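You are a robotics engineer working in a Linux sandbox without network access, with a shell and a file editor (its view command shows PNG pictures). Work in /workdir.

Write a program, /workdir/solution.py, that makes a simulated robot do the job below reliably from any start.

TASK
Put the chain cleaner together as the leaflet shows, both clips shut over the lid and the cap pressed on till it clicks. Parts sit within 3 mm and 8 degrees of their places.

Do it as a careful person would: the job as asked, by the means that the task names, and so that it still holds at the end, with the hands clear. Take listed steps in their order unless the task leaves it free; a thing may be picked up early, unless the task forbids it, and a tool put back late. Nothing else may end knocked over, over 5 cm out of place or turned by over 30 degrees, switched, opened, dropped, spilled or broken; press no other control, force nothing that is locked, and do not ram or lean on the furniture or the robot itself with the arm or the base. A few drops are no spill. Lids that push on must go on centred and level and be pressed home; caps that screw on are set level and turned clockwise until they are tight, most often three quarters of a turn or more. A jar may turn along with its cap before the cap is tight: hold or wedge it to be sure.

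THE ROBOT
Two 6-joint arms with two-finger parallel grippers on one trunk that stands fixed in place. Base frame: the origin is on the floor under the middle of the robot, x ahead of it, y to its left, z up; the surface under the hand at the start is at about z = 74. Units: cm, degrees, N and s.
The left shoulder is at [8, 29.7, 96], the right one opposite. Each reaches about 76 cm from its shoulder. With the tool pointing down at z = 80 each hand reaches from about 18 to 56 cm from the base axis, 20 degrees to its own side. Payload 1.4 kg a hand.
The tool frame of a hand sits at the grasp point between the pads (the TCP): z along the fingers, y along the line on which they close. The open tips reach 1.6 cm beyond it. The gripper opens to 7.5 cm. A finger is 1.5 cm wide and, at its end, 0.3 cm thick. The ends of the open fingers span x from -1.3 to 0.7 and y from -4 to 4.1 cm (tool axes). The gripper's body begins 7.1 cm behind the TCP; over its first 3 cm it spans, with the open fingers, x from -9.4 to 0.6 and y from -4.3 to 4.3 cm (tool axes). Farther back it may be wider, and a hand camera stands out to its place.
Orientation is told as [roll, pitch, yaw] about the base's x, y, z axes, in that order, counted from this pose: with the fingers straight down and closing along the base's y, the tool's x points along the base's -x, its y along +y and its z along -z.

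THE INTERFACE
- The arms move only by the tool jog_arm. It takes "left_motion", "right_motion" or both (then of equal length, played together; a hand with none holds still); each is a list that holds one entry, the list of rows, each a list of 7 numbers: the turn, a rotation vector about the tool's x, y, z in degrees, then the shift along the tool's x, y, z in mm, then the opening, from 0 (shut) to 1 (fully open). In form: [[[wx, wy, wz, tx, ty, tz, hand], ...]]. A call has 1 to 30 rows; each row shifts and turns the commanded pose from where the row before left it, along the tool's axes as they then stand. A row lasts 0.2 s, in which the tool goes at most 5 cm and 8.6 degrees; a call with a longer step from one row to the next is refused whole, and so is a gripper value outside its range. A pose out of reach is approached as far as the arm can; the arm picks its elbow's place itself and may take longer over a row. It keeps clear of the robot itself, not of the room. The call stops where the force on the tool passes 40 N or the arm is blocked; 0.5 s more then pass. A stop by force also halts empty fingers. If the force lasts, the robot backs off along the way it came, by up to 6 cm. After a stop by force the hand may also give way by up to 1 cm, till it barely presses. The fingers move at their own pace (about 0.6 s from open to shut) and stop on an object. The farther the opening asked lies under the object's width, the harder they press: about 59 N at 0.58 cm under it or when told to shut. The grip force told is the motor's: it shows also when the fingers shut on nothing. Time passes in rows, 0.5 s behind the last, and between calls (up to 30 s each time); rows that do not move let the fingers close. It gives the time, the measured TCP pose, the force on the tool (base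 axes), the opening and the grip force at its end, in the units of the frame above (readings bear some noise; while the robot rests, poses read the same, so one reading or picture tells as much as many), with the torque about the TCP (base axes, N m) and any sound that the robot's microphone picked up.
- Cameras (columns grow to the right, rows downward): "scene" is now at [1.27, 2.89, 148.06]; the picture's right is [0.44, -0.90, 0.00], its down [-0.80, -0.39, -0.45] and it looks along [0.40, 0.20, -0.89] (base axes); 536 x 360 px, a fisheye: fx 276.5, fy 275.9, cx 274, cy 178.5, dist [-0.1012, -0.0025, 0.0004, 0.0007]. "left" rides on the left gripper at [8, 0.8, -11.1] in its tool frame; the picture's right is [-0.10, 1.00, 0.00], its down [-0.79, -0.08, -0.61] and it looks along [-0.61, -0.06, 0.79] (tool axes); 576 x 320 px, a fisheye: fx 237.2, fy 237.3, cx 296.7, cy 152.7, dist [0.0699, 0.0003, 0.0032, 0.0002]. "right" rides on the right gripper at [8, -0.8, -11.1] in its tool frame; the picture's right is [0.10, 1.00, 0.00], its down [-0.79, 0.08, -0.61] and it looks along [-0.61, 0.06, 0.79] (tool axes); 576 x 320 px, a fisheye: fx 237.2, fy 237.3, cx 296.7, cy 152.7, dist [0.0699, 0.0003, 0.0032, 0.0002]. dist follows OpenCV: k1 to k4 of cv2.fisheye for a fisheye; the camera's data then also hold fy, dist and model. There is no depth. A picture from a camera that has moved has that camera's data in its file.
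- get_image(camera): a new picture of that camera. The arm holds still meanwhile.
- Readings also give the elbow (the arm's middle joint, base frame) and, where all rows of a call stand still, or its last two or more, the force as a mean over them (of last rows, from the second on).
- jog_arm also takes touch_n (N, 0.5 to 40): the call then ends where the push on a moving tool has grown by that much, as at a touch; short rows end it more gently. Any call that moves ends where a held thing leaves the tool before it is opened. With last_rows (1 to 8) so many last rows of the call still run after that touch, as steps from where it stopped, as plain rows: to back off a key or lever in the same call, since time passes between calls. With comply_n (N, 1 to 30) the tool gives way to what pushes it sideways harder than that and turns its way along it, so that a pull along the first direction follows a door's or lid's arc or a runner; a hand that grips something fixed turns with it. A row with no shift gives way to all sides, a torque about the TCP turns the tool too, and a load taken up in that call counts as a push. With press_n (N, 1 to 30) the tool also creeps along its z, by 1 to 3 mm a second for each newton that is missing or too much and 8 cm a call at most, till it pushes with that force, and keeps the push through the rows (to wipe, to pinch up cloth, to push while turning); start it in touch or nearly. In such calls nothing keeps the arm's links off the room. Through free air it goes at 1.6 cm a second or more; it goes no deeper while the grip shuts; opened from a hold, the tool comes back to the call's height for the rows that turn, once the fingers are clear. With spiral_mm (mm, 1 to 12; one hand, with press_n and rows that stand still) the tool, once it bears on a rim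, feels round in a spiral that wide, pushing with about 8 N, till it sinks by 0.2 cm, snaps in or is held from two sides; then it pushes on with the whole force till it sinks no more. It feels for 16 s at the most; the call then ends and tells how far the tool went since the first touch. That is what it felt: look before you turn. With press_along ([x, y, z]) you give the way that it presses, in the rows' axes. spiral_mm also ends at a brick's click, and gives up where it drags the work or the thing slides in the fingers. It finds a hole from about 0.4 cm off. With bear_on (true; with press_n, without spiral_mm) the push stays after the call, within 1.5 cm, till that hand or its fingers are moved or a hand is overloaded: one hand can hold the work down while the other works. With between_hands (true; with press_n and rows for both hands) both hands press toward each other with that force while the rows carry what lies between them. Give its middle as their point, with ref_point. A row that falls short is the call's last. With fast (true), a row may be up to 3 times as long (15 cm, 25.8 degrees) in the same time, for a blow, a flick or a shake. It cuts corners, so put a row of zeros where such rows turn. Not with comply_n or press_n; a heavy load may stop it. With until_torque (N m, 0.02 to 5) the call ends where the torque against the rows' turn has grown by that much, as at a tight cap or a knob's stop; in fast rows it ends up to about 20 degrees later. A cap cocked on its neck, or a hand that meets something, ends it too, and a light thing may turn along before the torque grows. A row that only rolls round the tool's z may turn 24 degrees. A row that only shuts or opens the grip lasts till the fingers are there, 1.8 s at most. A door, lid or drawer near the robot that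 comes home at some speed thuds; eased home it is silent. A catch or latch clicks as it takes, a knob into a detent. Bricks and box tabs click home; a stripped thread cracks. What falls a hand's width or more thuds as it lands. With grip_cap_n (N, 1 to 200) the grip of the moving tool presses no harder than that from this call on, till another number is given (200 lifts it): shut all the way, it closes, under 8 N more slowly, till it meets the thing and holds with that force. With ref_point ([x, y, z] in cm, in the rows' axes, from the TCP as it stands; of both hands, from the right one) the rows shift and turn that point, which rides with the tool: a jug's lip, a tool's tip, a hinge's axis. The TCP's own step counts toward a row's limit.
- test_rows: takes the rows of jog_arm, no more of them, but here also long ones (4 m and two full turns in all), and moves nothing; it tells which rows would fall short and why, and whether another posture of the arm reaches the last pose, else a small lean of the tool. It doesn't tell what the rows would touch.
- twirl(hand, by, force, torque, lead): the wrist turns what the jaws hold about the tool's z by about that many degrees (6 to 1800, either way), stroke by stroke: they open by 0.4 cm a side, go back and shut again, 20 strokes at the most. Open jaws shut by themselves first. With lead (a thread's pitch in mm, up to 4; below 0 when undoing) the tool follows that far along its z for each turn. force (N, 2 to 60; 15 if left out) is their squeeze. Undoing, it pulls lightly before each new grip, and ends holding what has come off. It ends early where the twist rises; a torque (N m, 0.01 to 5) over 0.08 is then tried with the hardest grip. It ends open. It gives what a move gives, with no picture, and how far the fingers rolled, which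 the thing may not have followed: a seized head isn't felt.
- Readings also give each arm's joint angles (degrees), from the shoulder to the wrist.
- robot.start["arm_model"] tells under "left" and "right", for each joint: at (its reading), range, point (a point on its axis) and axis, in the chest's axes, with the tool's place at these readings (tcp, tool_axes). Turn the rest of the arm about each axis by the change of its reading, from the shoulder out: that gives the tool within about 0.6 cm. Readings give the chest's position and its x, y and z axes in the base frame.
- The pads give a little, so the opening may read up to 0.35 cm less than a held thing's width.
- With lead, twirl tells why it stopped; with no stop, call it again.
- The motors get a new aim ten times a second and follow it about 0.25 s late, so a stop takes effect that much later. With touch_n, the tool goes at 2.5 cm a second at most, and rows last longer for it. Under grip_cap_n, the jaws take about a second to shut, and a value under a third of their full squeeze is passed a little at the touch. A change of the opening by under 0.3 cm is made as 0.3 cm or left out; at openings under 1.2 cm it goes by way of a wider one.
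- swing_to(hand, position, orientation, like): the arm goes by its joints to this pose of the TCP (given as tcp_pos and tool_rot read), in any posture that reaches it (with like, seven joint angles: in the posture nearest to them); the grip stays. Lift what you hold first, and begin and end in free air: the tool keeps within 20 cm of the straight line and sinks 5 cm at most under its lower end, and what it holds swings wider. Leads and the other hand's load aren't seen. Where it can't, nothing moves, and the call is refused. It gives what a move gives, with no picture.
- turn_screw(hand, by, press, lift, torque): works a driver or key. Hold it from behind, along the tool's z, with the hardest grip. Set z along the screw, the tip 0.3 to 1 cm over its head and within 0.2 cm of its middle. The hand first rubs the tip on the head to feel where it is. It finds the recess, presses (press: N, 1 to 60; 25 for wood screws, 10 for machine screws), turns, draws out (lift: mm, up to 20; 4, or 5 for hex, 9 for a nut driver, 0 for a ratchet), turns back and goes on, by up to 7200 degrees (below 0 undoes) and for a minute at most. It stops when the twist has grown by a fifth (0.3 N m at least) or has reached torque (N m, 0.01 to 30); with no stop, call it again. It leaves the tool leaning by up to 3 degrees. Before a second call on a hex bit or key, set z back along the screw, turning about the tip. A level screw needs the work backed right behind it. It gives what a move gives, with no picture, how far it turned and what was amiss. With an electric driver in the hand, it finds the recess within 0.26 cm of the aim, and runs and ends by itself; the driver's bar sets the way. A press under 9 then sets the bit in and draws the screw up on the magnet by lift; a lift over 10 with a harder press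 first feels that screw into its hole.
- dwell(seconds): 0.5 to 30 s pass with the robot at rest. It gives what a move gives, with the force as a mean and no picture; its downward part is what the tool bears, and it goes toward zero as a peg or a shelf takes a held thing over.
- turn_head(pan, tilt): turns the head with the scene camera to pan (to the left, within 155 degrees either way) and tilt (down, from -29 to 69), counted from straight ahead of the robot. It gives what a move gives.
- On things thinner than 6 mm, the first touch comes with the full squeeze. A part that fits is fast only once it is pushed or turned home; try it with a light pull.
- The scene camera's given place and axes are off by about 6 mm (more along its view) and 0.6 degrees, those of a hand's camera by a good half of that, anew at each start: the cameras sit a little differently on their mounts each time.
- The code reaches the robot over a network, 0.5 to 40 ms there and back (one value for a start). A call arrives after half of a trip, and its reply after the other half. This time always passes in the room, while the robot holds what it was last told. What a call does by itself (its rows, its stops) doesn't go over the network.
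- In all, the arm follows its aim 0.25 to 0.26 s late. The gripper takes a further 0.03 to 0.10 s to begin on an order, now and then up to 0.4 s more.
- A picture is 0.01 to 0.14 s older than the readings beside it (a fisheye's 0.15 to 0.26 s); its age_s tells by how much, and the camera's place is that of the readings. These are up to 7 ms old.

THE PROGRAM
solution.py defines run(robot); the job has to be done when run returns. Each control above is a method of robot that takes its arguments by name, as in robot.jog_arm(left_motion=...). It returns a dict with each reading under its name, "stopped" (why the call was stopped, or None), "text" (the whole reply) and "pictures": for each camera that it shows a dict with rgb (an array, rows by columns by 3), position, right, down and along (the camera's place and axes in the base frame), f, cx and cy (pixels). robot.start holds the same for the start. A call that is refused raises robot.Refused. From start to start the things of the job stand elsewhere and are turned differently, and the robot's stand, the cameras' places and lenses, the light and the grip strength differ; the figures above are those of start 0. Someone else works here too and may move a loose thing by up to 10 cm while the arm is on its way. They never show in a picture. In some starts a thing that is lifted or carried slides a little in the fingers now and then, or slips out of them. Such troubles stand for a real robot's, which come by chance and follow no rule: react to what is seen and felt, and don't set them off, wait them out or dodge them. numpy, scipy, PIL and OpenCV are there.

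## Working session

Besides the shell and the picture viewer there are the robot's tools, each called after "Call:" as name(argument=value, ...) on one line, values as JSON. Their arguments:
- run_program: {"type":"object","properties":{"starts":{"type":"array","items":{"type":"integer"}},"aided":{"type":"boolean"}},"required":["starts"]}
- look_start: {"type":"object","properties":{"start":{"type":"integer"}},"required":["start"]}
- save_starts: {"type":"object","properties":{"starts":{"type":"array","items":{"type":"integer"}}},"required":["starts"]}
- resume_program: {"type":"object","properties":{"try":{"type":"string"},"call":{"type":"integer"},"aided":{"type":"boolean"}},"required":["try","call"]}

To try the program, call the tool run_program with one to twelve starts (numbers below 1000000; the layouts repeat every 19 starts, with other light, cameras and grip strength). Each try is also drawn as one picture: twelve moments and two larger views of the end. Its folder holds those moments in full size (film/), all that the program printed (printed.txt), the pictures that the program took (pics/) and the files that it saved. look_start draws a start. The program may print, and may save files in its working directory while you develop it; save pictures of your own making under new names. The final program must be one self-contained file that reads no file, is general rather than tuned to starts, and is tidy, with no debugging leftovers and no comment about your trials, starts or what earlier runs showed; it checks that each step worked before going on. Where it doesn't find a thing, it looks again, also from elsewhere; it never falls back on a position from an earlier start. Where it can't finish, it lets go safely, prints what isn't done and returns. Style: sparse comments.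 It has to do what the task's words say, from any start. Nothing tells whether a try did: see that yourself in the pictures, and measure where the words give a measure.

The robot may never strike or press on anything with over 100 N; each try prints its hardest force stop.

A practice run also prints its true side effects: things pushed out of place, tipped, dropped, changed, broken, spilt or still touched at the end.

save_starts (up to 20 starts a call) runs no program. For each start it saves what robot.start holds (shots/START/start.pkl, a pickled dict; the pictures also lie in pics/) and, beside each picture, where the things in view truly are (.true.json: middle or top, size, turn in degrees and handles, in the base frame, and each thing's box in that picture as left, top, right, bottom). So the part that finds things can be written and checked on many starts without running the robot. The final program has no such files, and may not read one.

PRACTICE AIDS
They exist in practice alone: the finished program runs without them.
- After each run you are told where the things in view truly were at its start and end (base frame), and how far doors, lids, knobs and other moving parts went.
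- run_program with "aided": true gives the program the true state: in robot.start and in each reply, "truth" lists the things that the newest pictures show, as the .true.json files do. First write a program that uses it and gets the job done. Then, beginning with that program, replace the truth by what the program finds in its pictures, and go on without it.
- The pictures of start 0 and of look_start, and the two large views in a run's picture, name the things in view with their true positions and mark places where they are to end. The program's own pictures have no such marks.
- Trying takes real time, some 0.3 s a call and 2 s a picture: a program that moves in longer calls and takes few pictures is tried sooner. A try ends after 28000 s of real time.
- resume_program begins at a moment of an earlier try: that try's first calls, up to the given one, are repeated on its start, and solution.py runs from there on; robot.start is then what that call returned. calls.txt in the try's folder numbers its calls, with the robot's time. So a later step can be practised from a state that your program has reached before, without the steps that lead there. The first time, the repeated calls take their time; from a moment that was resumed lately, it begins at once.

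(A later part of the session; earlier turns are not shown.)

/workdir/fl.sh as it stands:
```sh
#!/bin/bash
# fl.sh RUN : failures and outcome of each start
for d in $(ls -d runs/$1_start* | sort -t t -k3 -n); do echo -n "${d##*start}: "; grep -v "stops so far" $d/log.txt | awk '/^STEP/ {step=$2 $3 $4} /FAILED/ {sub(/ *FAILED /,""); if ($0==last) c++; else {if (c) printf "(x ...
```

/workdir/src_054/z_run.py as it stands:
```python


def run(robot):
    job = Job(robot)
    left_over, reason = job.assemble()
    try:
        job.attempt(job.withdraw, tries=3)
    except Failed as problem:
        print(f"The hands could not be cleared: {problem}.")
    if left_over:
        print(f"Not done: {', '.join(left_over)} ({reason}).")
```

Call:
run_program(starts=[146,154,155,156,157,158,159,160,161,162,163,164], aided=true)

```text
start 146: the program ran to its end; ended at 1093 s after 634 calls; force stops 0; side effects: none; picture: runs/056_start146/film.png
truly, at the start (base frame, cm): blue cleaner tub middle [44.1, 18.9, 76.4], turned 97.0 degrees; round magnet middle [62.0, 5.6, 75.1], turned -118.0 degrees; yellow sponge middle [46.1, -9.6, 76.7], turned 161.0 degrees; brush wheel middle [62.4, 38.3, 75.6], turned 162.0 degrees; paddle wheel middle [62.2, 21.3, 75.6], turned 86.0 degrees; brush wheel middle [45.8, -0.6, 75.6], turned -149.0 degrees; clear cleaner lid middle [55.1, -2.8, 75.8], turned 97.0 degrees; black handle middle [52.7, 28.0, 75.1], turned -4.0 degrees; orange filler cap middle [39.7, -1.0, 74.6], turned -141.0 degrees; seventeen tooth sprocket middle [28.3, -41.2, 77.7], turned -68.0 degrees; back orange clip middle [38.9, 19.1, 77.6], turned to 80.0 degrees (shut 0.0, open 80.0); blue spacer middle [27.3, -50.7, 77.1], turned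 -90.0 degrees; fourteen tooth sprocket middle [38.5, -39.6, 77.7], turned -74.0 degrees; blue spacer middle [33.7, -50.7, 77.1], turned -90.0 degrees; nineteen tooth sprocket middle [28.5, -31.0, 77.7], turned -104.0 degrees; front orange clip middle [46.8, 20.1, 77.6], turned to 80.0 degrees (shut 0.0, open 80.0)
truly, at the end (base frame, cm): blue cleaner tub middle [36.5, 17.6, 76.4], turned -21.0 degrees; round magnet middle [40.8, 13.7, 75.5], turned 151.0 degrees; yellow sponge middle [42.7, 16.4, 77.1], turned 159.0 degrees; brush wheel middle [39.5, 17.6, 78.1], turned 159.0 degrees; paddle wheel middle [35.9, 19.1, 78.1], turned -21.0 degrees; brush wheel middle [32.2, 20.4, 78.1], turned 159.0 degrees; clear cleaner lid middle [36.9, 18.7, 80.1], turned 159.0 degrees; black handle middle [30.6, 13.9, 75.3], turned -21.0 degrees; orange filler cap middle [36.9, 18.7, 81.8], turned -131.0 degrees; seventeen tooth sprocket middle [28.3, -41.2, 77.7], turned -68.0 degrees; blue spacer middle [27.3, -50.7, 77.1], turned -90.0 degrees; blue spacer middle [33.7, -50.7, 77.1], turned -90.0 degrees; nineteen tooth sprocket middle [28.5, -31.0, 77.7], turned -104.0 degrees; fourteen tooth sprocket middle [38.5, -39.6, 77.7], turned -74.0 degrees; blue spacer middle [40.1, -50.7, 77.1], turned -90.0 degrees; spacer board middle [33.7, -57.0, 75.7], turned -90.0 degrees
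truly, parts that move: back orange clip turns from 0 (shut) to 80 (open) degrees: 80 at the start, -0 to 80.9 on the way, 0 at the end; front orange clip turns from 0 (shut) to 80 (open) degrees: 80 at the start, -0 to 80.9 on the way, 0 at the end

start 154: the program ran to its end; ended at 1247 s after 789 calls; force stops 0; side effects: none; picture: runs/056_start154/film.png
truly, at the start (base frame, cm): blue cleaner tub middle [47.9, 12.6, 76.4], turned -102.0 degrees; round magnet middle [46.9, -7.2, 75.1], turned -11.0 degrees; yellow sponge middle [51.0, -11.8, 76.7], turned 169.0 degrees; brush wheel middle [46.9, 25.2, 75.6], turned -42.0 degrees; paddle wheel middle [64.5, 31.4, 75.6], turned 179.0 degrees; brush wheel middle [58.2, 14.2, 75.6], turned 90.0 degrees; clear cleaner lid middle [57.3, -7.0, 75.8], turned -89.0 degrees; black handle middle [60.3, 5.3, 75.1], turned 98.0 degrees; orange filler cap middle [63.6, 0.4, 74.6], turned -71.0 degrees; seventeen tooth sprocket middle [28.3, -41.2, 77.7], turned -68.0 degrees; blue spacer middle [27.3, -50.7, 77.1], turned -90.0 degrees; blue spacer middle [33.7, -50.7, 77.1], turned -90.0 degrees; fourteen tooth sprocket middle [38.5, -39.6, 77.7], turned -74.0 degrees; nineteen tooth sprocket middle [28.5, -31.0, 77.7], turned -104.0 degrees; blue spacer middle [40.1, -50.7, 77.1], turned -90.0 degrees; fifteen tooth sprocket middle [39.1, -29.4, 77.7], turned -83.0 degrees
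truly, at the end (base frame, cm): blue cleaner tub middle [33.5, 17.9, 76.4], turned -20.0 degrees; round magnet middle [37.9, 14.0, 75.5], turned 177.0 degrees; yellow sponge middle [39.6, 16.7, 77.1], turned -20.0 degrees; brush wheel middle [29.2, 20.7, 78.1], turned -20.0 degrees; paddle wheel middle [32.8, 19.3, 78.1], turned 160.0 degrees; brush wheel middle [36.4, 17.9, 78.1], turned -20.0 degrees; clear cleaner lid middle [33.9, 18.9, 80.0], turned -20.0 degrees; black handle middle [27.6, 14.1, 75.3], turned -20.0 degrees; orange filler cap middle [33.9, 18.9, 81.8], turned -89.0 degrees; seventeen tooth sprocket middle [28.3, -41.2, 77.7], turned -68.0 degrees; blue spacer middle [27.3, -50.7, 77.1], turned -90.0 degrees; nineteen tooth sprocket middle [28.5, -31.0, 77.7], turned -104.0 degrees; blue spacer middle [33.7, -50.7, 77.1], turned -90.0 degrees; fourteen tooth sprocket middle [38.5, -39.6, 77.7], turned -74.0 degrees; blue spacer middle [40.1, -50.7, 77.1], turned -90.0 degrees; spacer board middle [33.7, -57.0, 75.7], turned -90.0 degrees
truly, parts that move: front orange clip turns from 0 (shut) to 80 (open) degrees: 80 at the start, -0 to 81 on the way, 0 at the end; back orange clip turns from 0 (shut) to 80 (open) degrees: 80 at the start, -0 to 80.9 on the way, 0 at the end

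start 155: the program ran to its end; ended at 950 s after 560 calls; force stops 0; side effects: none; picture: runs/056_start155/film.png
truly, at the start (base frame, cm): blue cleaner tub middle [37.5, 17.3, 76.4], turned -92.0 degrees; round magnet middle [65.5, -9.4, 75.1], turned 43.0 degrees; yellow sponge middle [56.6, 7.1, 76.7], turned -147.0 degrees; brush wheel middle [53.7, 14.4, 75.6], turned -8.0 degrees; paddle wheel middle [63.5, 23.5, 75.6], turned -155.0 degrees; brush wheel middle [45.9, 9.5, 75.6], turned 25.0 degrees; clear cleaner lid middle [57.0, -5.8, 75.8], turned -109.0 degrees; black handle middle [54.7, 27.0, 75.1], turned -160.0 degrees; orange filler cap middle [28.0, 2.1, 74.6], turned -135.0 degrees; twenty-one tooth sprocket middle [28.9, -19.6, 77.7], turned -107.0 degrees; front orange clip middle [34.6, 16.5, 77.6], turned to 80.0 degrees (shut 0.0, open 80.0); sixteen tooth sprocket middle [40.1, -19.4, 77.7], turned -119.0 degrees; back orange clip middle [42.6, 16.2, 77.6], turned to 80.0 degrees (shut 0.0, open 80.0); nineteen tooth sprocket middle [28.5, -31.0, 77.7], turned -104.0 degrees; fifteen tooth sprocket middle [39.1, -29.4, 77.7], turned -83.0 degrees; thirteen tooth sprocket middle [49.5, -20.2, 77.7], turned -112.0 degrees
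truly, at the end (base frame, cm): blue cleaner tub middle [35.0, 19.1, 76.4], turned -21.0 degrees; round magnet middle [39.3, 15.2, 75.5], turned 24.0 degrees; yellow sponge middle [41.1, 18.0, 77.1], turned 159.0 degrees; brush wheel middle [37.9, 19.2, 78.1], turned -21.0 degrees; paddle wheel middle [34.4, 20.6, 78.1], turned -21.0 degrees; brush wheel middle [30.7, 22.0, 78.1], turned -21.0 degrees; clear cleaner lid middle [35.4, 20.2, 80.0], turned 159.0 degrees; black handle middle [29.1, 15.4, 75.3], turned -21.0 degrees; orange filler cap middle [35.4, 20.2, 81.8], turned -110.0 degrees; seventeen tooth sprocket middle [28.3, -41.2, 77.7], turned -68.0 degrees; blue spacer middle [27.3, -50.7, 77.1], turned -90.0 degrees; blue spacer middle [33.7, -50.7, 77.1], turned -90.0 degrees; nineteen tooth sprocket middle [28.5, -31.0, 77.7], turned -104.0 degrees; fourteen tooth sprocket middle [38.5, -39.6, 77.7], turned -74.0 degrees; blue spacer middle [40.1, -50.7, 77.1], turned -90.0 degrees; spacer board middle [33.7, -57.0, 75.7], turned -90.0 degrees
truly, parts that move: front orange clip turns from 0 (shut) to 80 (open) degrees: 80 at the start, -0 to 80.8 on the way, 0 at the end; back orange clip turns from 0 (shut) to 80 (open) degrees: 80 at the start, -0 to 80.7 on the way, 0 at the end

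start 156: the program ran to its end; ended at 1038 s after 633 calls; force stops 0; side effects: none; picture: runs/056_start156/film.png
truly, at the start (base frame, cm): blue cleaner tub middle [55.2, 32.0, 76.4], turned -112.0 degrees; round magnet middle [43.4, 17.2, 75.1], turned -96.0 degrees; yellow sponge middle [38.6, 14.2, 76.7], turned 91.0 degrees; paddle wheel middle [51.4, 11.8, 75.6], turned -33.0 degrees; brush wheel middle [37.2, 39.5, 75.6], turned 131.0 degrees; clear cleaner lid middle [60.8, 10.0, 75.8], turned 80.0 degrees; black handle middle [41.0, 32.0, 75.1], turned 94.0 degrees; orange filler cap middle [62.7, -5.1, 74.6], turned 130.0 degrees; twenty-one tooth sprocket middle [28.9, -9.6, 77.7], turned -107.0 degrees; sixteen tooth sprocket middle [40.1, -9.4, 77.7], turned -119.0 degrees; nineteen tooth sprocket middle [28.5, -21.0, 77.7], turned -104.0 degrees; fifteen tooth sprocket middle [39.1, -19.4, 77.7], turned -83.0 degrees; sprocket board middle [38.7, -20.0, 76.0], turned -90.0 degrees; thirteen tooth sprocket middle [49.5, -10.2, 77.7], turned -112.0 degrees; front orange clip middle [52.2, 32.2, 77.6], turned to 80.0 degrees (shut 0.0, open 80.0); twelve tooth sprocket middle [48.7, -19.8, 77.7], turned -121.0 degrees
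truly, at the end (base frame, cm): blue cleaner tub middle [38.7, 22.3, 76.4], turned -11.0 degrees; round magnet middle [43.6, 19.1, 75.5], turned 162.0 degrees; yellow sponge middle [45.0, 22.2, 77.1], turned 169.0 degrees; brush wheel middle [41.6, 22.8, 78.1], turned -11.0 degrees; paddle wheel middle [37.9, 23.6, 78.1], turned -11.0 degrees; brush wheel middle [34.0, 24.3, 78.1], turned 169.0 degrees; clear cleaner lid middle [38.9, 23.4, 80.1], turned 169.0 degrees; black handle middle [33.4, 17.6, 75.3], turned -11.0 degrees; orange filler cap middle [38.9, 23.4, 81.8], turned -171.0 degrees; blue spacer middle [27.3, -40.7, 77.1], turned -90.0 degrees; blue spacer middle [33.7, -40.7, 77.1], turned -90.0 degrees; seventeen tooth sprocket middle [28.3, -31.2, 77.7], turned -68.0 degrees; spacer board middle [33.7, -47.0, 75.7], turned -90.0 degrees; blue spacer middle [40.1, -40.7, 77.1], turned -90.0 degrees; fourteen tooth sprocket middle [38.5, -29.6, 77.7], turned -74.0 degrees; nineteen tooth sprocket middle [28.5, -21.0, 77.7], turned -104.0 degrees
truly, parts that move: front orange clip turns from 0 (shut) to 80 (open) degrees: 80 at the start, -0 to 81.1 on the way, 0 at the end; back orange clip turns from 0 (shut) to 80 (open) degrees: 80 at the start, 0 to 80.7 on the way, 0 at the end

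start 157: the program ran to its end; ended at 1038 s after 649 calls; force stops 0; side effects: none; picture: runs/056_start157/film.png
truly, at the start (base frame, cm): blue cleaner tub middle [53.1, 7.5, 76.4], turned 166.0 degrees; round magnet middle [58.9, -11.3, 75.1], turned -148.0 degrees; yellow sponge middle [55.9, -2.5, 76.7], turned 148.0 degrees; brush wheel middle [45.5, -2.9, 75.6], turned -119.0 degrees; paddle wheel middle [39.8, 3.9, 75.6], turned -178.0 degrees; brush wheel middle [39.0, 20.8, 75.6], turned 177.0 degrees; clear cleaner lid middle [31.1, -9.4, 75.8], turned 53.0 degrees; black handle middle [48.8, 22.4, 75.1], turned -30.0 degrees; orange filler cap middle [40.9, 12.6, 74.6], turned -45.0 degrees; sixteen tooth sprocket middle [35.1, -24.4, 77.7], turned -119.0 degrees; twenty-one tooth sprocket middle [23.9, -24.6, 77.7], turned -107.0 degrees; thirteen tooth sprocket middle [44.5, -25.2, 77.7], turned -112.0 degrees; front orange clip middle [52.9, 10.5, 77.6], turned to 80.0 degrees (shut 0.0, open 80.0); back orange clip middle [51.0, 2.7, 77.6], turned to 80.0 degrees (shut 0.0, open 80.0); fifteen tooth sprocket middle [34.1, -34.4, 77.7], turned -83.0 degrees; nineteen tooth sprocket middle [23.5, -36.0, 77.7], turned -104.0 degrees
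truly, at the end (base frame, cm): blue cleaner tub middle [36.5, 28.9, 76.4], turned -3.0 degrees; round magnet middle [41.9, 26.5, 75.5], turned -149.0 degrees; yellow sponge middle [42.8, 29.7, 77.1], turned 177.0 degrees; brush wheel middle [31.6, 30.3, 78.1], turned 177.0 degrees; paddle wheel middle [35.5, 30.1, 78.1], turned 177.0 degrees; brush wheel middle [39.4, 29.9, 78.1], turned 178.0 degrees; clear cleaner lid middle [36.6, 30.0, 80.0], turned 177.0 degrees; black handle middle [32.0, 23.5, 75.3], turned -3.0 degrees; orange filler cap middle [36.6, 30.0, 81.8], turned -17.0 degrees; seventeen tooth sprocket middle [23.3, -46.2, 77.7], turned -68.0 degrees; nineteen tooth sprocket middle [23.5, -36.0, 77.7], turned -104.0 degrees; blue spacer middle [22.3, -55.7, 77.1], turned -90.0 degrees; fourteen tooth sprocket middle [33.5, -44.6, 77.7], turned -74.0 degrees; blue spacer middle [28.7, -55.7, 77.1], turned -90.0 degrees; fifteen tooth sprocket middle [34.1, -34.4, 77.7], turned -83.0 degrees; back orange clip middle [37.6, 32.7, 78.7], turned to 0.0 degrees (shut 0.0, open 80.0)
truly, parts that move: front orange clip turns from 0 (shut) to 80 (open) degrees: 80 at the start, -0 to 81.1 on the way, 0 at the end; back orange clip turns from 0 (shut) to 80 (open) degrees: 80 at the start, -0 to 80.9 on the way, 0 at the end

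start 158: the program ran to its end; ended at 952 s after 590 calls; force stops 0; side effects: none; picture: runs/056_start158/film.png
truly, at the start (base frame, cm): blue cleaner tub middle [34.2, 16.2, 76.4], turned 18.0 degrees; round magnet middle [28.5, 5.0, 75.1], turned 82.0 degrees; yellow sponge middle [55.9, 1.6, 76.7], turned 162.0 degrees; brush wheel middle [58.7, 18.0, 75.6], turned -52.0 degrees; paddle wheel middle [45.2, 2.3, 75.6], turned -16.0 degrees; brush wheel middle [36.4, 30.8, 75.6], turned -4.0 degrees; clear cleaner lid middle [53.8, -7.3, 75.8], turned 0.0 degrees; black handle middle [45.6, 23.3, 75.1], turned -3.0 degrees; orange filler cap middle [36.4, 7.6, 74.6], turned -137.0 degrees; back orange clip middle [33.5, 21.3, 77.6], turned to 80.0 degrees (shut 0.0, open 80.0); fourteen tooth sprocket middle [33.5, -44.6, 77.7], turned -74.0 degrees; seventeen tooth sprocket middle [23.3, -46.2, 77.7], turned -68.0 degrees; front orange clip middle [35.9, 13.7, 77.6], turned to 80.0 degrees (shut 0.0, open 80.0); nineteen tooth sprocket middle [23.5, -36.0, 77.7], turned -104.0 degrees; fifteen tooth sprocket middle [34.1, -34.4, 77.7], turned -83.0 degrees; blue spacer middle [28.7, -55.7, 77.1], turned -90.0 degrees
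truly, at the end (base frame, cm): blue cleaner tub middle [34.7, 18.7, 76.4], turned -20.0 degrees; round magnet middle [39.1, 14.8, 75.5], turned 3.0 degrees; yellow sponge middle [40.8, 17.8, 77.1], turned 160.0 degrees; brush wheel middle [30.4, 21.5, 78.1], turned -20.0 degrees; paddle wheel middle [34.0, 20.2, 78.1], turned -20.0 degrees; brush wheel middle [37.7, 18.8, 78.1], turned -20.0 degrees; clear cleaner lid middle [35.1, 19.8, 80.0], turned 160.0 degrees; black handle middle [28.8, 14.9, 75.3], turned -20.0 degrees; orange filler cap middle [35.1, 19.8, 81.8], turned -128.0 degrees; seventeen tooth sprocket middle [23.3, -46.2, 77.7], turned -68.0 degrees; nineteen tooth sprocket middle [23.5, -36.0, 77.7], turned -104.0 degrees; blue spacer middle [22.3, -55.7, 77.1], turned -90.0 degrees; fourteen tooth sprocket middle [33.5, -44.6, 77.7], turned -74.0 degrees; blue spacer middle [28.7, -55.7, 77.1], turned -90.0 degrees; fifteen tooth sprocket middle [34.1, -34.4, 77.7], turned -83.0 degrees; blue spacer middle [35.1, -55.7, 77.1], turned -90.0 degrees
truly, parts that move: back orange clip turns from 0 (shut) to 80 (open) degrees: 80 at the start, -0 to 80.7 on the way, 0 at the end; front orange clip turns from 0 (shut) to 80 (open) degrees: 80 at the start, -0 to 80.8 on the way, 0 at the end

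start 159: the program ran to its end; ended at 1156 s after 703 calls; force stops 0; side effects: none; picture: runs/056_start159/film.png
truly, at the start (base frame, cm): blue cleaner tub middle [45.2, 4.7, 76.4], turned 102.0 degrees; round magnet middle [39.9, 15.4, 75.1], turned -165.0 degrees; yellow sponge middle [41.0, -8.0, 76.7], turned 75.0 degrees; brush wheel middle [26.4, 12.1, 75.6], turned -150.0 degrees; paddle wheel middle [37.5, 42.9, 75.6], turned 81.0 degrees; brush wheel middle [34.9, 20.1, 75.6], turned -96.0 degrees; clear cleaner lid middle [59.2, 10.5, 75.8], turned -21.0 degrees; black handle middle [43.4, 26.1, 75.1], turned 96.0 degrees; orange filler cap middle [67.7, 3.4, 74.6], turned -136.0 degrees; back orange clip middle [40.0, 4.5, 77.6], turned to 80.0 degrees (shut 0.0, open 80.0); front orange clip middle [47.8, 6.1, 77.6], turned to 80.0 degrees (shut 0.0, open 80.0); twenty-one tooth sprocket middle [55.5, -21.7, 77.7], turned -62.0 degrees; scrap tray middle [25.7, 41.0, 75.1], turned -45.0 degrees; sixteen tooth sprocket middle [63.3, -13.6, 77.7], turned -74.0 degrees; new seal middle [17.1, 44.7, 74.5], turned -45.0 degrees; nineteen tooth sprocket middle [63.3, -30.0, 77.7], turned -59.0 degrees
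truly, at the end (base frame, cm): blue cleaner tub middle [34.6, 25.6, 76.4], turned -9.0 degrees; round magnet middle [39.7, 22.5, 75.5], turned 125.0 degrees; yellow sponge middle [40.9, 25.7, 77.1], turned -9.0 degrees; brush wheel middle [37.5, 26.2, 78.1], turned 170.0 degrees; paddle wheel middle [33.6, 26.9, 78.1], turned -9.0 degrees; brush wheel middle [29.8, 27.5, 78.1], turned -10.0 degrees; clear cleaner lid middle [34.8, 26.7, 80.1], turned -10.0 degrees; black handle middle [29.5, 20.8, 75.3], turned -9.0 degrees; orange filler cap middle [34.8, 26.7, 81.8], turned -86.0 degrees; worn seal middle [22.8, 50.3, 74.5], turned -45.0 degrees; scrap tray middle [25.7, 41.0, 75.1], turned -45.0 degrees; back orange clip middle [36.0, 29.2, 78.7], turned to 0.0 degrees (shut 0.0, open 80.0); leaflet middle [29.7, 72.9, 87.3], turned -45.0 degrees; front orange clip middle [35.2, 23.9, 78.7], turned to 0.0 degrees (shut 0.0, open 80.0)
truly, parts that move: back orange clip turns from 0 (shut) to 80 (open) degrees: 80 at the start, -0 to 80.8 on the way, 0 at the end; front orange clip turns from 0 (shut) to 80 (open) degrees: 80 at the start, -0 to 81 on the way, 0 at the end

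start 160: the program ran to its end; ended at 1001 s after 605 calls; force stops 0; side effects: none; picture: runs/056_start160/film.png
truly, at the start (base frame, cm): blue cleaner tub middle [43.7, 22.6, 76.4], turned 37.0 degrees; round magnet middle [48.9, 37.8, 75.1], turned 29.0 degrees; yellow sponge middle [31.4, 20.9, 76.7], turned -167.0 degrees; brush wheel middle [36.6, 42.3, 75.6], turned -109.0 degrees; paddle wheel middle [60.0, 34.0, 75.6], turned 136.0 degrees; brush wheel middle [61.9, 23.0, 75.6], turned 24.0 degrees; clear cleaner lid middle [54.5, 5.5, 75.8], turned 83.0 degrees; black handle middle [58.2, 16.9, 75.1], turned -93.0 degrees; orange filler cap middle [63.6, 8.7, 74.6], turned -144.0 degrees; twenty-one tooth sprocket middle [28.9, -9.6, 77.7], turned -107.0 degrees; back orange clip middle [41.3, 27.2, 77.6], turned to 80.0 degrees (shut 0.0, open 80.0); sixteen tooth sprocket middle [40.1, -9.4, 77.7], turned -119.0 degrees; nineteen tooth sprocket middle [28.5, -21.0, 77.7], turned -104.0 degrees; front orange clip middle [46.1, 20.8, 77.6], turned to 80.0 degrees (shut 0.0, open 80.0); fifteen tooth sprocket middle [39.1, -19.4, 77.7], turned -83.0 degrees; thirteen tooth sprocket middle [49.5, -10.2, 77.7], turned -112.0 degrees
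truly, at the end (base frame, cm): blue cleaner tub middle [34.2, 19.3, 76.4], turned -20.0 degrees; round magnet middle [38.7, 15.4, 75.5], turned -40.0 degrees; yellow sponge middle [40.3, 18.3, 77.1], turned 160.0 degrees; brush wheel middle [37.2, 19.4, 78.1], turned 160.0 degrees; paddle wheel middle [33.5, 20.7, 78.1], turned 160.0 degrees; brush wheel middle [29.9, 22.0, 78.1], turned -20.0 degrees; clear cleaner lid middle [34.6, 20.3, 80.0], turned 161.0 degrees; black handle middle [28.3, 15.4, 75.3], turned -20.0 degrees; orange filler cap middle [34.6, 20.3, 81.8], turned -159.0 degrees; blue spacer middle [27.3, -40.7, 77.1], turned -90.0 degrees; blue spacer middle [33.7, -40.7, 77.1], turned -90.0 degrees; seventeen tooth sprocket middle [28.3, -31.2, 77.7], turned -68.0 degrees; spacer board middle [33.7, -47.0, 75.7], turned -90.0 degrees; blue spacer middle [40.1, -40.7, 77.1], turned -90.0 degrees; fourteen tooth sprocket middle [38.5, -29.6, 77.7], turned -74.0 degrees; nineteen tooth sprocket middle [28.5, -21.0, 77.7], turned -104.0 degrees
truly, parts that move: back orange clip turns from 0 (shut) to 80 (open) degrees: 80 at the start, -0 to 80.6 on the way, 0 at the end; front orange clip turns from 0 (shut) to 80 (open) degrees: 80 at the start, -0 to 80.7 on the way, 0 at the end

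start 161: the program ran to its end; ended at 1022 s after 608 calls; force stops 0; side effects: none; picture: runs/056_start161/film.png
truly, at the start (base frame, cm): blue cleaner tub middle [49.6, 12.7, 76.4], turned 2.0 degrees; round magnet middle [57.0, -6.3, 75.1], turned -21.0 degrees; yellow sponge middle [39.0, 22.1, 76.7], turned -114.0 degrees; brush wheel middle [69.7, 25.5, 75.6], turned -2.0 degrees; paddle wheel middle [49.0, -9.7, 75.6], turned 146.0 degrees; brush wheel middle [65.7, 12.4, 75.6], turned 68.0 degrees; clear cleaner lid middle [68.9, -2.9, 75.8], turned -94.0 degrees; black handle middle [49.6, 29.9, 75.1], turned -98.0 degrees; orange filler cap middle [60.7, -18.0, 74.6], turned -96.0 degrees; twenty-one tooth sprocket middle [33.9, -24.6, 77.7], turned -107.0 degrees; back orange clip middle [50.3, 17.8, 77.6], turned to 80.0 degrees (shut 0.0, open 80.0); sixteen tooth sprocket middle [45.1, -24.4, 77.7], turned -119.0 degrees; front orange clip middle [50.5, 9.8, 77.6], turned to 80.0 degrees (shut 0.0, open 80.0); nineteen tooth sprocket middle [33.5, -36.0, 77.7], turned -104.0 degrees; fifteen tooth sprocket middle [44.1, -34.4, 77.7], turned -83.0 degrees; thirteen tooth sprocket middle [54.5, -25.2, 77.7], turned -112.0 degrees
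truly, at the end (base frame, cm): blue cleaner tub middle [37.8, 12.7, 76.4], turned -28.0 degrees; round magnet middle [41.6, 8.2, 75.5], turned -93.0 degrees; yellow sponge middle [43.7, 10.8, 77.1], turned 152.0 degrees; brush wheel middle [40.8, 12.4, 78.1], turned -28.0 degrees; paddle wheel middle [37.3, 14.2, 78.1], turned 152.0 degrees; brush wheel middle [33.9, 16.0, 78.1], turned 152.0 degrees; clear cleaner lid middle [38.3, 13.7, 80.0], turned -29.0 degrees; black handle middle [31.4, 9.8, 75.3], turned -28.0 degrees; orange filler cap middle [38.3, 13.7, 81.8], turned -34.0 degrees; seventeen tooth sprocket middle [33.3, -46.2, 77.7], turned -68.0 degrees; nineteen tooth sprocket middle [33.5, -36.0, 77.7], turned -104.0 degrees; blue spacer middle [32.3, -55.7, 77.1], turned -90.0 degrees; blue spacer middle [38.7, -55.7, 77.1], turned -90.0 degrees; fourteen tooth sprocket middle [43.5, -44.6, 77.7], turned -74.0 degrees; twenty-one tooth sprocket middle [33.9, -24.6, 77.7], turned -107.0 degrees; fifteen tooth sprocket middle [44.1, -34.4, 77.7], turned -83.0 degrees
truly, parts that move: back orange clip turns from 0 (shut) to 80 (open) degrees: 80 at the start, -0 to 80.6 on the way, 0 at the end; front orange clip turns from 0 (shut) to 80 (open) degrees: 80 at the start, -0 to 80.7 on the way, 0 at the end

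start 162: the program ran to its end; ended at 1123 s after 680 calls; force stops 0; side effects: none; picture: runs/056_start162/film.png
truly, at the start (base frame, cm): blue cleaner tub middle [52.5, 25.9, 76.4], turned 153.0 degrees; round magnet middle [49.9, 13.2, 75.1], turned 53.0 degrees; yellow sponge middle [41.6, -4.2, 76.7], turned 53.0 degrees; brush wheel middle [44.6, 10.3, 75.6], turned 7.0 degrees; paddle wheel middle [27.8, 7.8, 75.6], turned -83.0 degrees; brush wheel middle [60.3, 4.8, 75.6], turned -97.0 degrees; clear cleaner lid middle [70.2, 8.2, 75.8], turned -41.0 degrees; black handle middle [37.9, 30.2, 75.1], turned 153.0 degrees; orange filler cap middle [46.9, -13.3, 74.6], turned -49.0 degrees; back orange clip middle [49.4, 21.8, 77.6], turned to 80.0 degrees (shut 0.0, open 80.0); scrap tray middle [25.7, 41.0, 75.1], turned -45.0 degrees; front orange clip middle [53.0, 28.9, 77.6], turned to 80.0 degrees (shut 0.0, open 80.0); twenty-one tooth sprocket middle [55.5, -21.7, 77.7], turned -62.0 degrees; new seal middle [17.1, 44.7, 74.5], turned -45.0 degrees; worn seal middle [22.8, 50.3, 74.5], turned -45.0 degrees; sixteen tooth sprocket middle [63.3, -13.6, 77.7], turned -74.0 degrees
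truly, at the end (base frame, cm): blue cleaner tub middle [35.2, 20.7, 76.4], turned -16.0 degrees; round magnet middle [40.0, 17.1, 75.5], turned -109.0 degrees; yellow sponge middle [41.5, 20.1, 77.1], turned -16.0 degrees; brush wheel middle [38.3, 21.0, 78.1], turned -16.0 degrees; paddle wheel middle [34.5, 22.0, 78.1], turned -16.0 degrees; brush wheel middle [30.7, 23.1, 78.1], turned 164.0 degrees; clear cleaner lid middle [35.6, 21.8, 80.0], turned -16.0 degrees; black handle middle [29.6, 16.5, 75.3], turned -16.0 degrees; orange filler cap middle [35.6, 21.8, 81.8], turned -17.0 degrees; worn seal middle [22.8, 50.3, 74.5], turned -45.0 degrees; scrap tray middle [25.7, 41.0, 75.1], turned -45.0 degrees; leaflet middle [29.7, 72.9, 87.3], turned -45.0 degrees; back orange clip middle [37.1, 24.1, 78.7], turned to 0.0 degrees (shut 0.0, open 80.0); front orange clip middle [35.6, 18.9, 78.7], turned to 0.0 degrees (shut 0.0, open 80.0)
truly, parts that move: back orange clip turns from 0 (shut) to 80 (open) degrees: 80 at the start, -0 to 80.8 on the way, 0 at the end; front orange clip turns from 0 (shut) to 80 (open) degrees: 80 at the start, -0 to 81.1 on the way, 0 at the end

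start 163: the program ran to its end; ended at 1011 s after 623 calls; force stops 0; side effects: none; picture: runs/056_start163/film.png
truly, at the start (base frame, cm): blue cleaner tub middle [51.0, 8.8, 76.4], turned 80.0 degrees; round magnet middle [41.9, -1.0, 75.1], turned -62.0 degrees; yellow sponge middle [30.5, 14.0, 76.7], turned 75.0 degrees; brush wheel middle [39.6, 28.6, 75.6], turned 177.0 degrees; paddle wheel middle [62.5, 15.6, 75.6], turned 162.0 degrees; brush wheel middle [57.6, -9.8, 75.6], turned -15.0 degrees; clear cleaner lid middle [37.1, -12.0, 75.8], turned 14.0 degrees; black handle middle [47.3, 28.8, 75.1], turned -149.0 degrees; orange filler cap middle [48.3, -13.6, 74.6], turned -113.0 degrees; seventeen tooth sprocket middle [23.3, -46.2, 77.7], turned -68.0 degrees; fourteen tooth sprocket middle [33.5, -44.6, 77.7], turned -74.0 degrees; nineteen tooth sprocket middle [23.5, -36.0, 77.7], turned -104.0 degrees; blue spacer middle [28.7, -55.7, 77.1], turned -90.0 degrees; blue spacer middle [22.3, -55.7, 77.1], turned -90.0 degrees; fifteen tooth sprocket middle [34.1, -34.4, 77.7], turned -83.0 degrees; blue spacer middle [35.1, -55.7, 77.1], turned -90.0 degrees
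truly, at the end (base frame, cm): blue cleaner tub middle [41.6, 17.3, 76.4], turned -18.0 degrees; round magnet middle [46.1, 13.6, 75.5], turned 162.0 degrees; yellow sponge middle [47.9, 16.5, 77.1], turned 162.0 degrees; brush wheel middle [37.3, 19.9, 78.1], turned 162.0 degrees; paddle wheel middle [40.9, 18.7, 78.1], turned 161.0 degrees; brush wheel middle [44.6, 17.5, 78.1], turned -18.0 degrees; clear cleaner lid middle [42.0, 18.4, 80.0], turned -18.0 degrees; black handle middle [35.9, 13.4, 75.3], turned -19.0 degrees; orange filler cap middle [42.0, 18.4, 81.8], turned -39.0 degrees; seventeen tooth sprocket middle [23.3, -46.2, 77.7], turned -68.0 degrees; blue spacer middle [22.3, -55.7, 77.1], turned -90.0 degrees; nineteen tooth sprocket middle [23.5, -36.0, 77.7], turned -104.0 degrees; blue spacer middle [28.7, -55.7, 77.1], turned -90.0 degrees; fourteen tooth sprocket middle [33.5, -44.6, 77.7], turned -74.0 degrees; blue spacer middle [35.1, -55.7, 77.1], turned -90.0 degrees; fifteen tooth sprocket middle [34.1, -34.4, 77.7], turned -83.0 degrees
truly, parts that move: back orange clip turns from 0 (shut) to 80 (open) degrees: 80 at the start, -0 to 80.6 on the way, 0 at the end; front orange clip turns from 0 (shut) to 80 (open) degrees: 80 at the start, -0 to 80.7 on the way, 0 at the end

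start 164: the program ran to its end; ended at 1051 s after 639 calls; force stops 0; side effects: none; picture: runs/056_start164/film.png
truly, at the start (base frame, cm): blue cleaner tub middle [47.9, -5.1, 76.4], turned -97.0 degrees; round magnet middle [45.6, -16.3, 75.1], turned 14.0 degrees; yellow sponge middle [56.0, 0.0, 76.7], turned -42.0 degrees; brush wheel middle [29.5, -3.6, 75.6], turned -150.0 degrees; paddle wheel middle [47.9, 15.0, 75.6], turned -22.0 degrees; brush wheel middle [38.2, 2.0, 75.6], turned 122.0 degrees; clear cleaner lid middle [54.2, -27.7, 75.8], turned -99.0 degrees; black handle middle [54.4, 14.8, 75.1], turned 6.0 degrees; orange filler cap middle [44.9, -22.5, 74.6], turned 19.0 degrees; new seal middle [43.7, 34.5, 74.5], turned -90.0 degrees; front orange clip middle [45.0, -5.6, 77.6], turned to 80.0 degrees (shut 0.0, open 80.0); sixteen tooth sprocket middle [35.1, -39.4, 77.7], turned -119.0 degrees; twenty-one tooth sprocket middle [23.9, -39.6, 77.7], turned -107.0 degrees; worn seal middle [51.7, 34.5, 74.5], turned -90.0 degrees; scrap tray middle [47.2, 25.8, 75.1], turned -90.0 degrees; back orange clip middle [52.9, -6.5, 77.6], turned to 80.0 degrees (shut 0.0, open 80.0)
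truly, at the end (base frame, cm): blue cleaner tub middle [35.3, 18.2, 76.4], turned -22.0 degrees; round magnet middle [39.6, 14.2, 75.5], turned -52.0 degrees; yellow sponge middle [41.4, 16.9, 77.1], turned -22.0 degrees; brush wheel middle [31.1, 21.1, 78.1], turned 158.0 degrees; paddle wheel middle [34.7, 19.7, 78.1], turned -22.0 degrees; brush wheel middle [38.3, 18.2, 78.1], turned 158.0 degrees; clear cleaner lid middle [35.7, 19.3, 80.0], turned 158.0 degrees; black handle middle [29.3, 14.6, 75.3], turned -22.0 degrees; orange filler cap middle [35.7, 19.3, 81.8], turned 58.0 degrees; twenty-one tooth sprocket middle [23.9, -39.6, 77.7], turned -107.0 degrees; nineteen tooth sprocket middle [23.5, -51.0, 77.7], turned -104.0 degrees; fifteen tooth sprocket middle [34.1, -49.4, 77.7], turned -83.0 degrees; sixteen tooth sprocket middle [35.1, -39.4, 77.7], turned -119.0 degrees; seventeen tooth sprocket middle [23.3, -61.2, 77.7], turned -68.0 degrees; sprocket board middle [33.7, -50.0, 76.0], turned -90.0 degrees; fourteen tooth sprocket middle [33.5, -59.6, 77.7], turned -74.0 degrees
truly, parts that move: front orange clip turns from 0 (shut) to 80 (open) degrees: 80 at the start, -0 to 80.9 on the way, 0 at the end; back orange clip turns from 0 (shut) to 80 (open) degrees: 80 at the start, -0 to 81.1 on the way, 0 at the end
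```

```bash
cd /workdir && cp -r src src_056 && ls && cat build.sh && wc -l src/* && ./fl.sh 056 | head -120
```

```text
__pycache__
build.sh
core.py
crop.py
crops.py
dev.py
dl.sh
e1.py
ed.py
exp.py
exp_drop.py
exp_ds.py
exp_fr.py
exp_h.py
exp_lid.py
exp_r.py
exp_self.py
exp_sp.py
exp_sw.py
exp_t.py
final_044.py
fl.sh
geo.py
hops.py
lay.pkl
lg.sh
lib0.py
lib1.py
mock.py
mont.py
off.py
pics
plotlay.py
raw.py
relerr.py
rep.py
res.sh
runs
rv.py
seg.sh
shots
show.py
shp.py
solution.py
src
src_027
src_031
src_035
src_037
src_039
src_041
src_043
src_046
src_049
src_051
src_053
src_054
src_056
start0
t1.py
t10.py
t11.py
t12.py
t13.py
t14.py
t15.py
t16.py
t17.py
t18.py
t19.py
t2.py
t20.py
t21.py
t22.py
t23.py
t24.py
t25.py
t26.py
t27.py
t28.py
t3.py
t30.py
t31.py
t32.py
t33.py
t34.py
t35.py
t36.py
t37.py
t38.py
t39.py
t4.py
t40.py
t41.py
t42.py
t42b.py
t43.py
t44.py
t45.py
t46.py
t47.py
t5.py
t50.py
t51.py
t52.py
t53.py
t54.py
t55.py
t56.py
t57.py
t58.py
t59.py
t6.py
t60.py
t61.py
t62.py
t63.py
t64.py
t65.py
t66.py
t67.py
t68.py
t69.py
t7.py
t70.py
t71.py
t72.py
t73.py
t74.py
t75.py
t76.py
t77.py
t78.py
t79.py
t8.py
t80.py
t81.py
t82.py
t83.py
t84.py
t85.py
t86.py
t87.py
t88.py
t89.py
t9.py
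t90.py
t91.py
t92.py
t93.py
t94.py
t95.py
t96.py
t97.py
t98.py
t99.py
tl.py
tmp
tubm.py
#!/bin/bash
cd /workdir; cat src/[a-y]_*.py > core.py
if [ "$1" = final ]; then cat core.py src/z_run.py | grep -v '#D$' > solution.py; else cat core.py dev.py ${1:-exp.py} > solution.py; fi
python3 -m py_compile solution.py
   100 src/a_base.py
    77 src/b_shapes.py
    63 src/c_models.py
   134 src/d_picture.py
    74 src/e_kin.py
   363 src/g_world.py
   185 src/h_rig.py
   221 src/i_find.py
   364 src/j_plan.py
   305 src/k_hands.py
   549 src/m_job.py
    11 src/z_run.py
  2446 total
146:  | ALL DONE | cpu 127 wall 1152 calls 634
154: ; magnet stays on rim | ALL DONE | cpu 161 wall 1352 calls 773
155:  | ALL DONE | cpu 111 wall 1048 calls 560
156:  | ALL DONE | cpu 124 wall 1138 calls 633
157:  | ALL DONE | cpu 112 wall 1109 calls 625
158:  | ALL DONE | cpu 109 wall 1047 calls 590
159: ; left arm stopped: stopped in row 19 (left hand): held thing left tool; commanded pose is now measured one; lid has moved | ALL DONE | cpu 135 wall 1203 calls 703
160:  | ALL DONE | cpu 122 wall 1101 calls 605
161:  | ALL DONE | cpu 129 wall 1119 calls 608
162:  | ALL DONE | cpu 115 wall 1161 calls 680
163:  | ALL DONE | cpu 116 wall 1091 calls 623
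164:  | ALL DONE | cpu 118 wall 1132 calls 639
```

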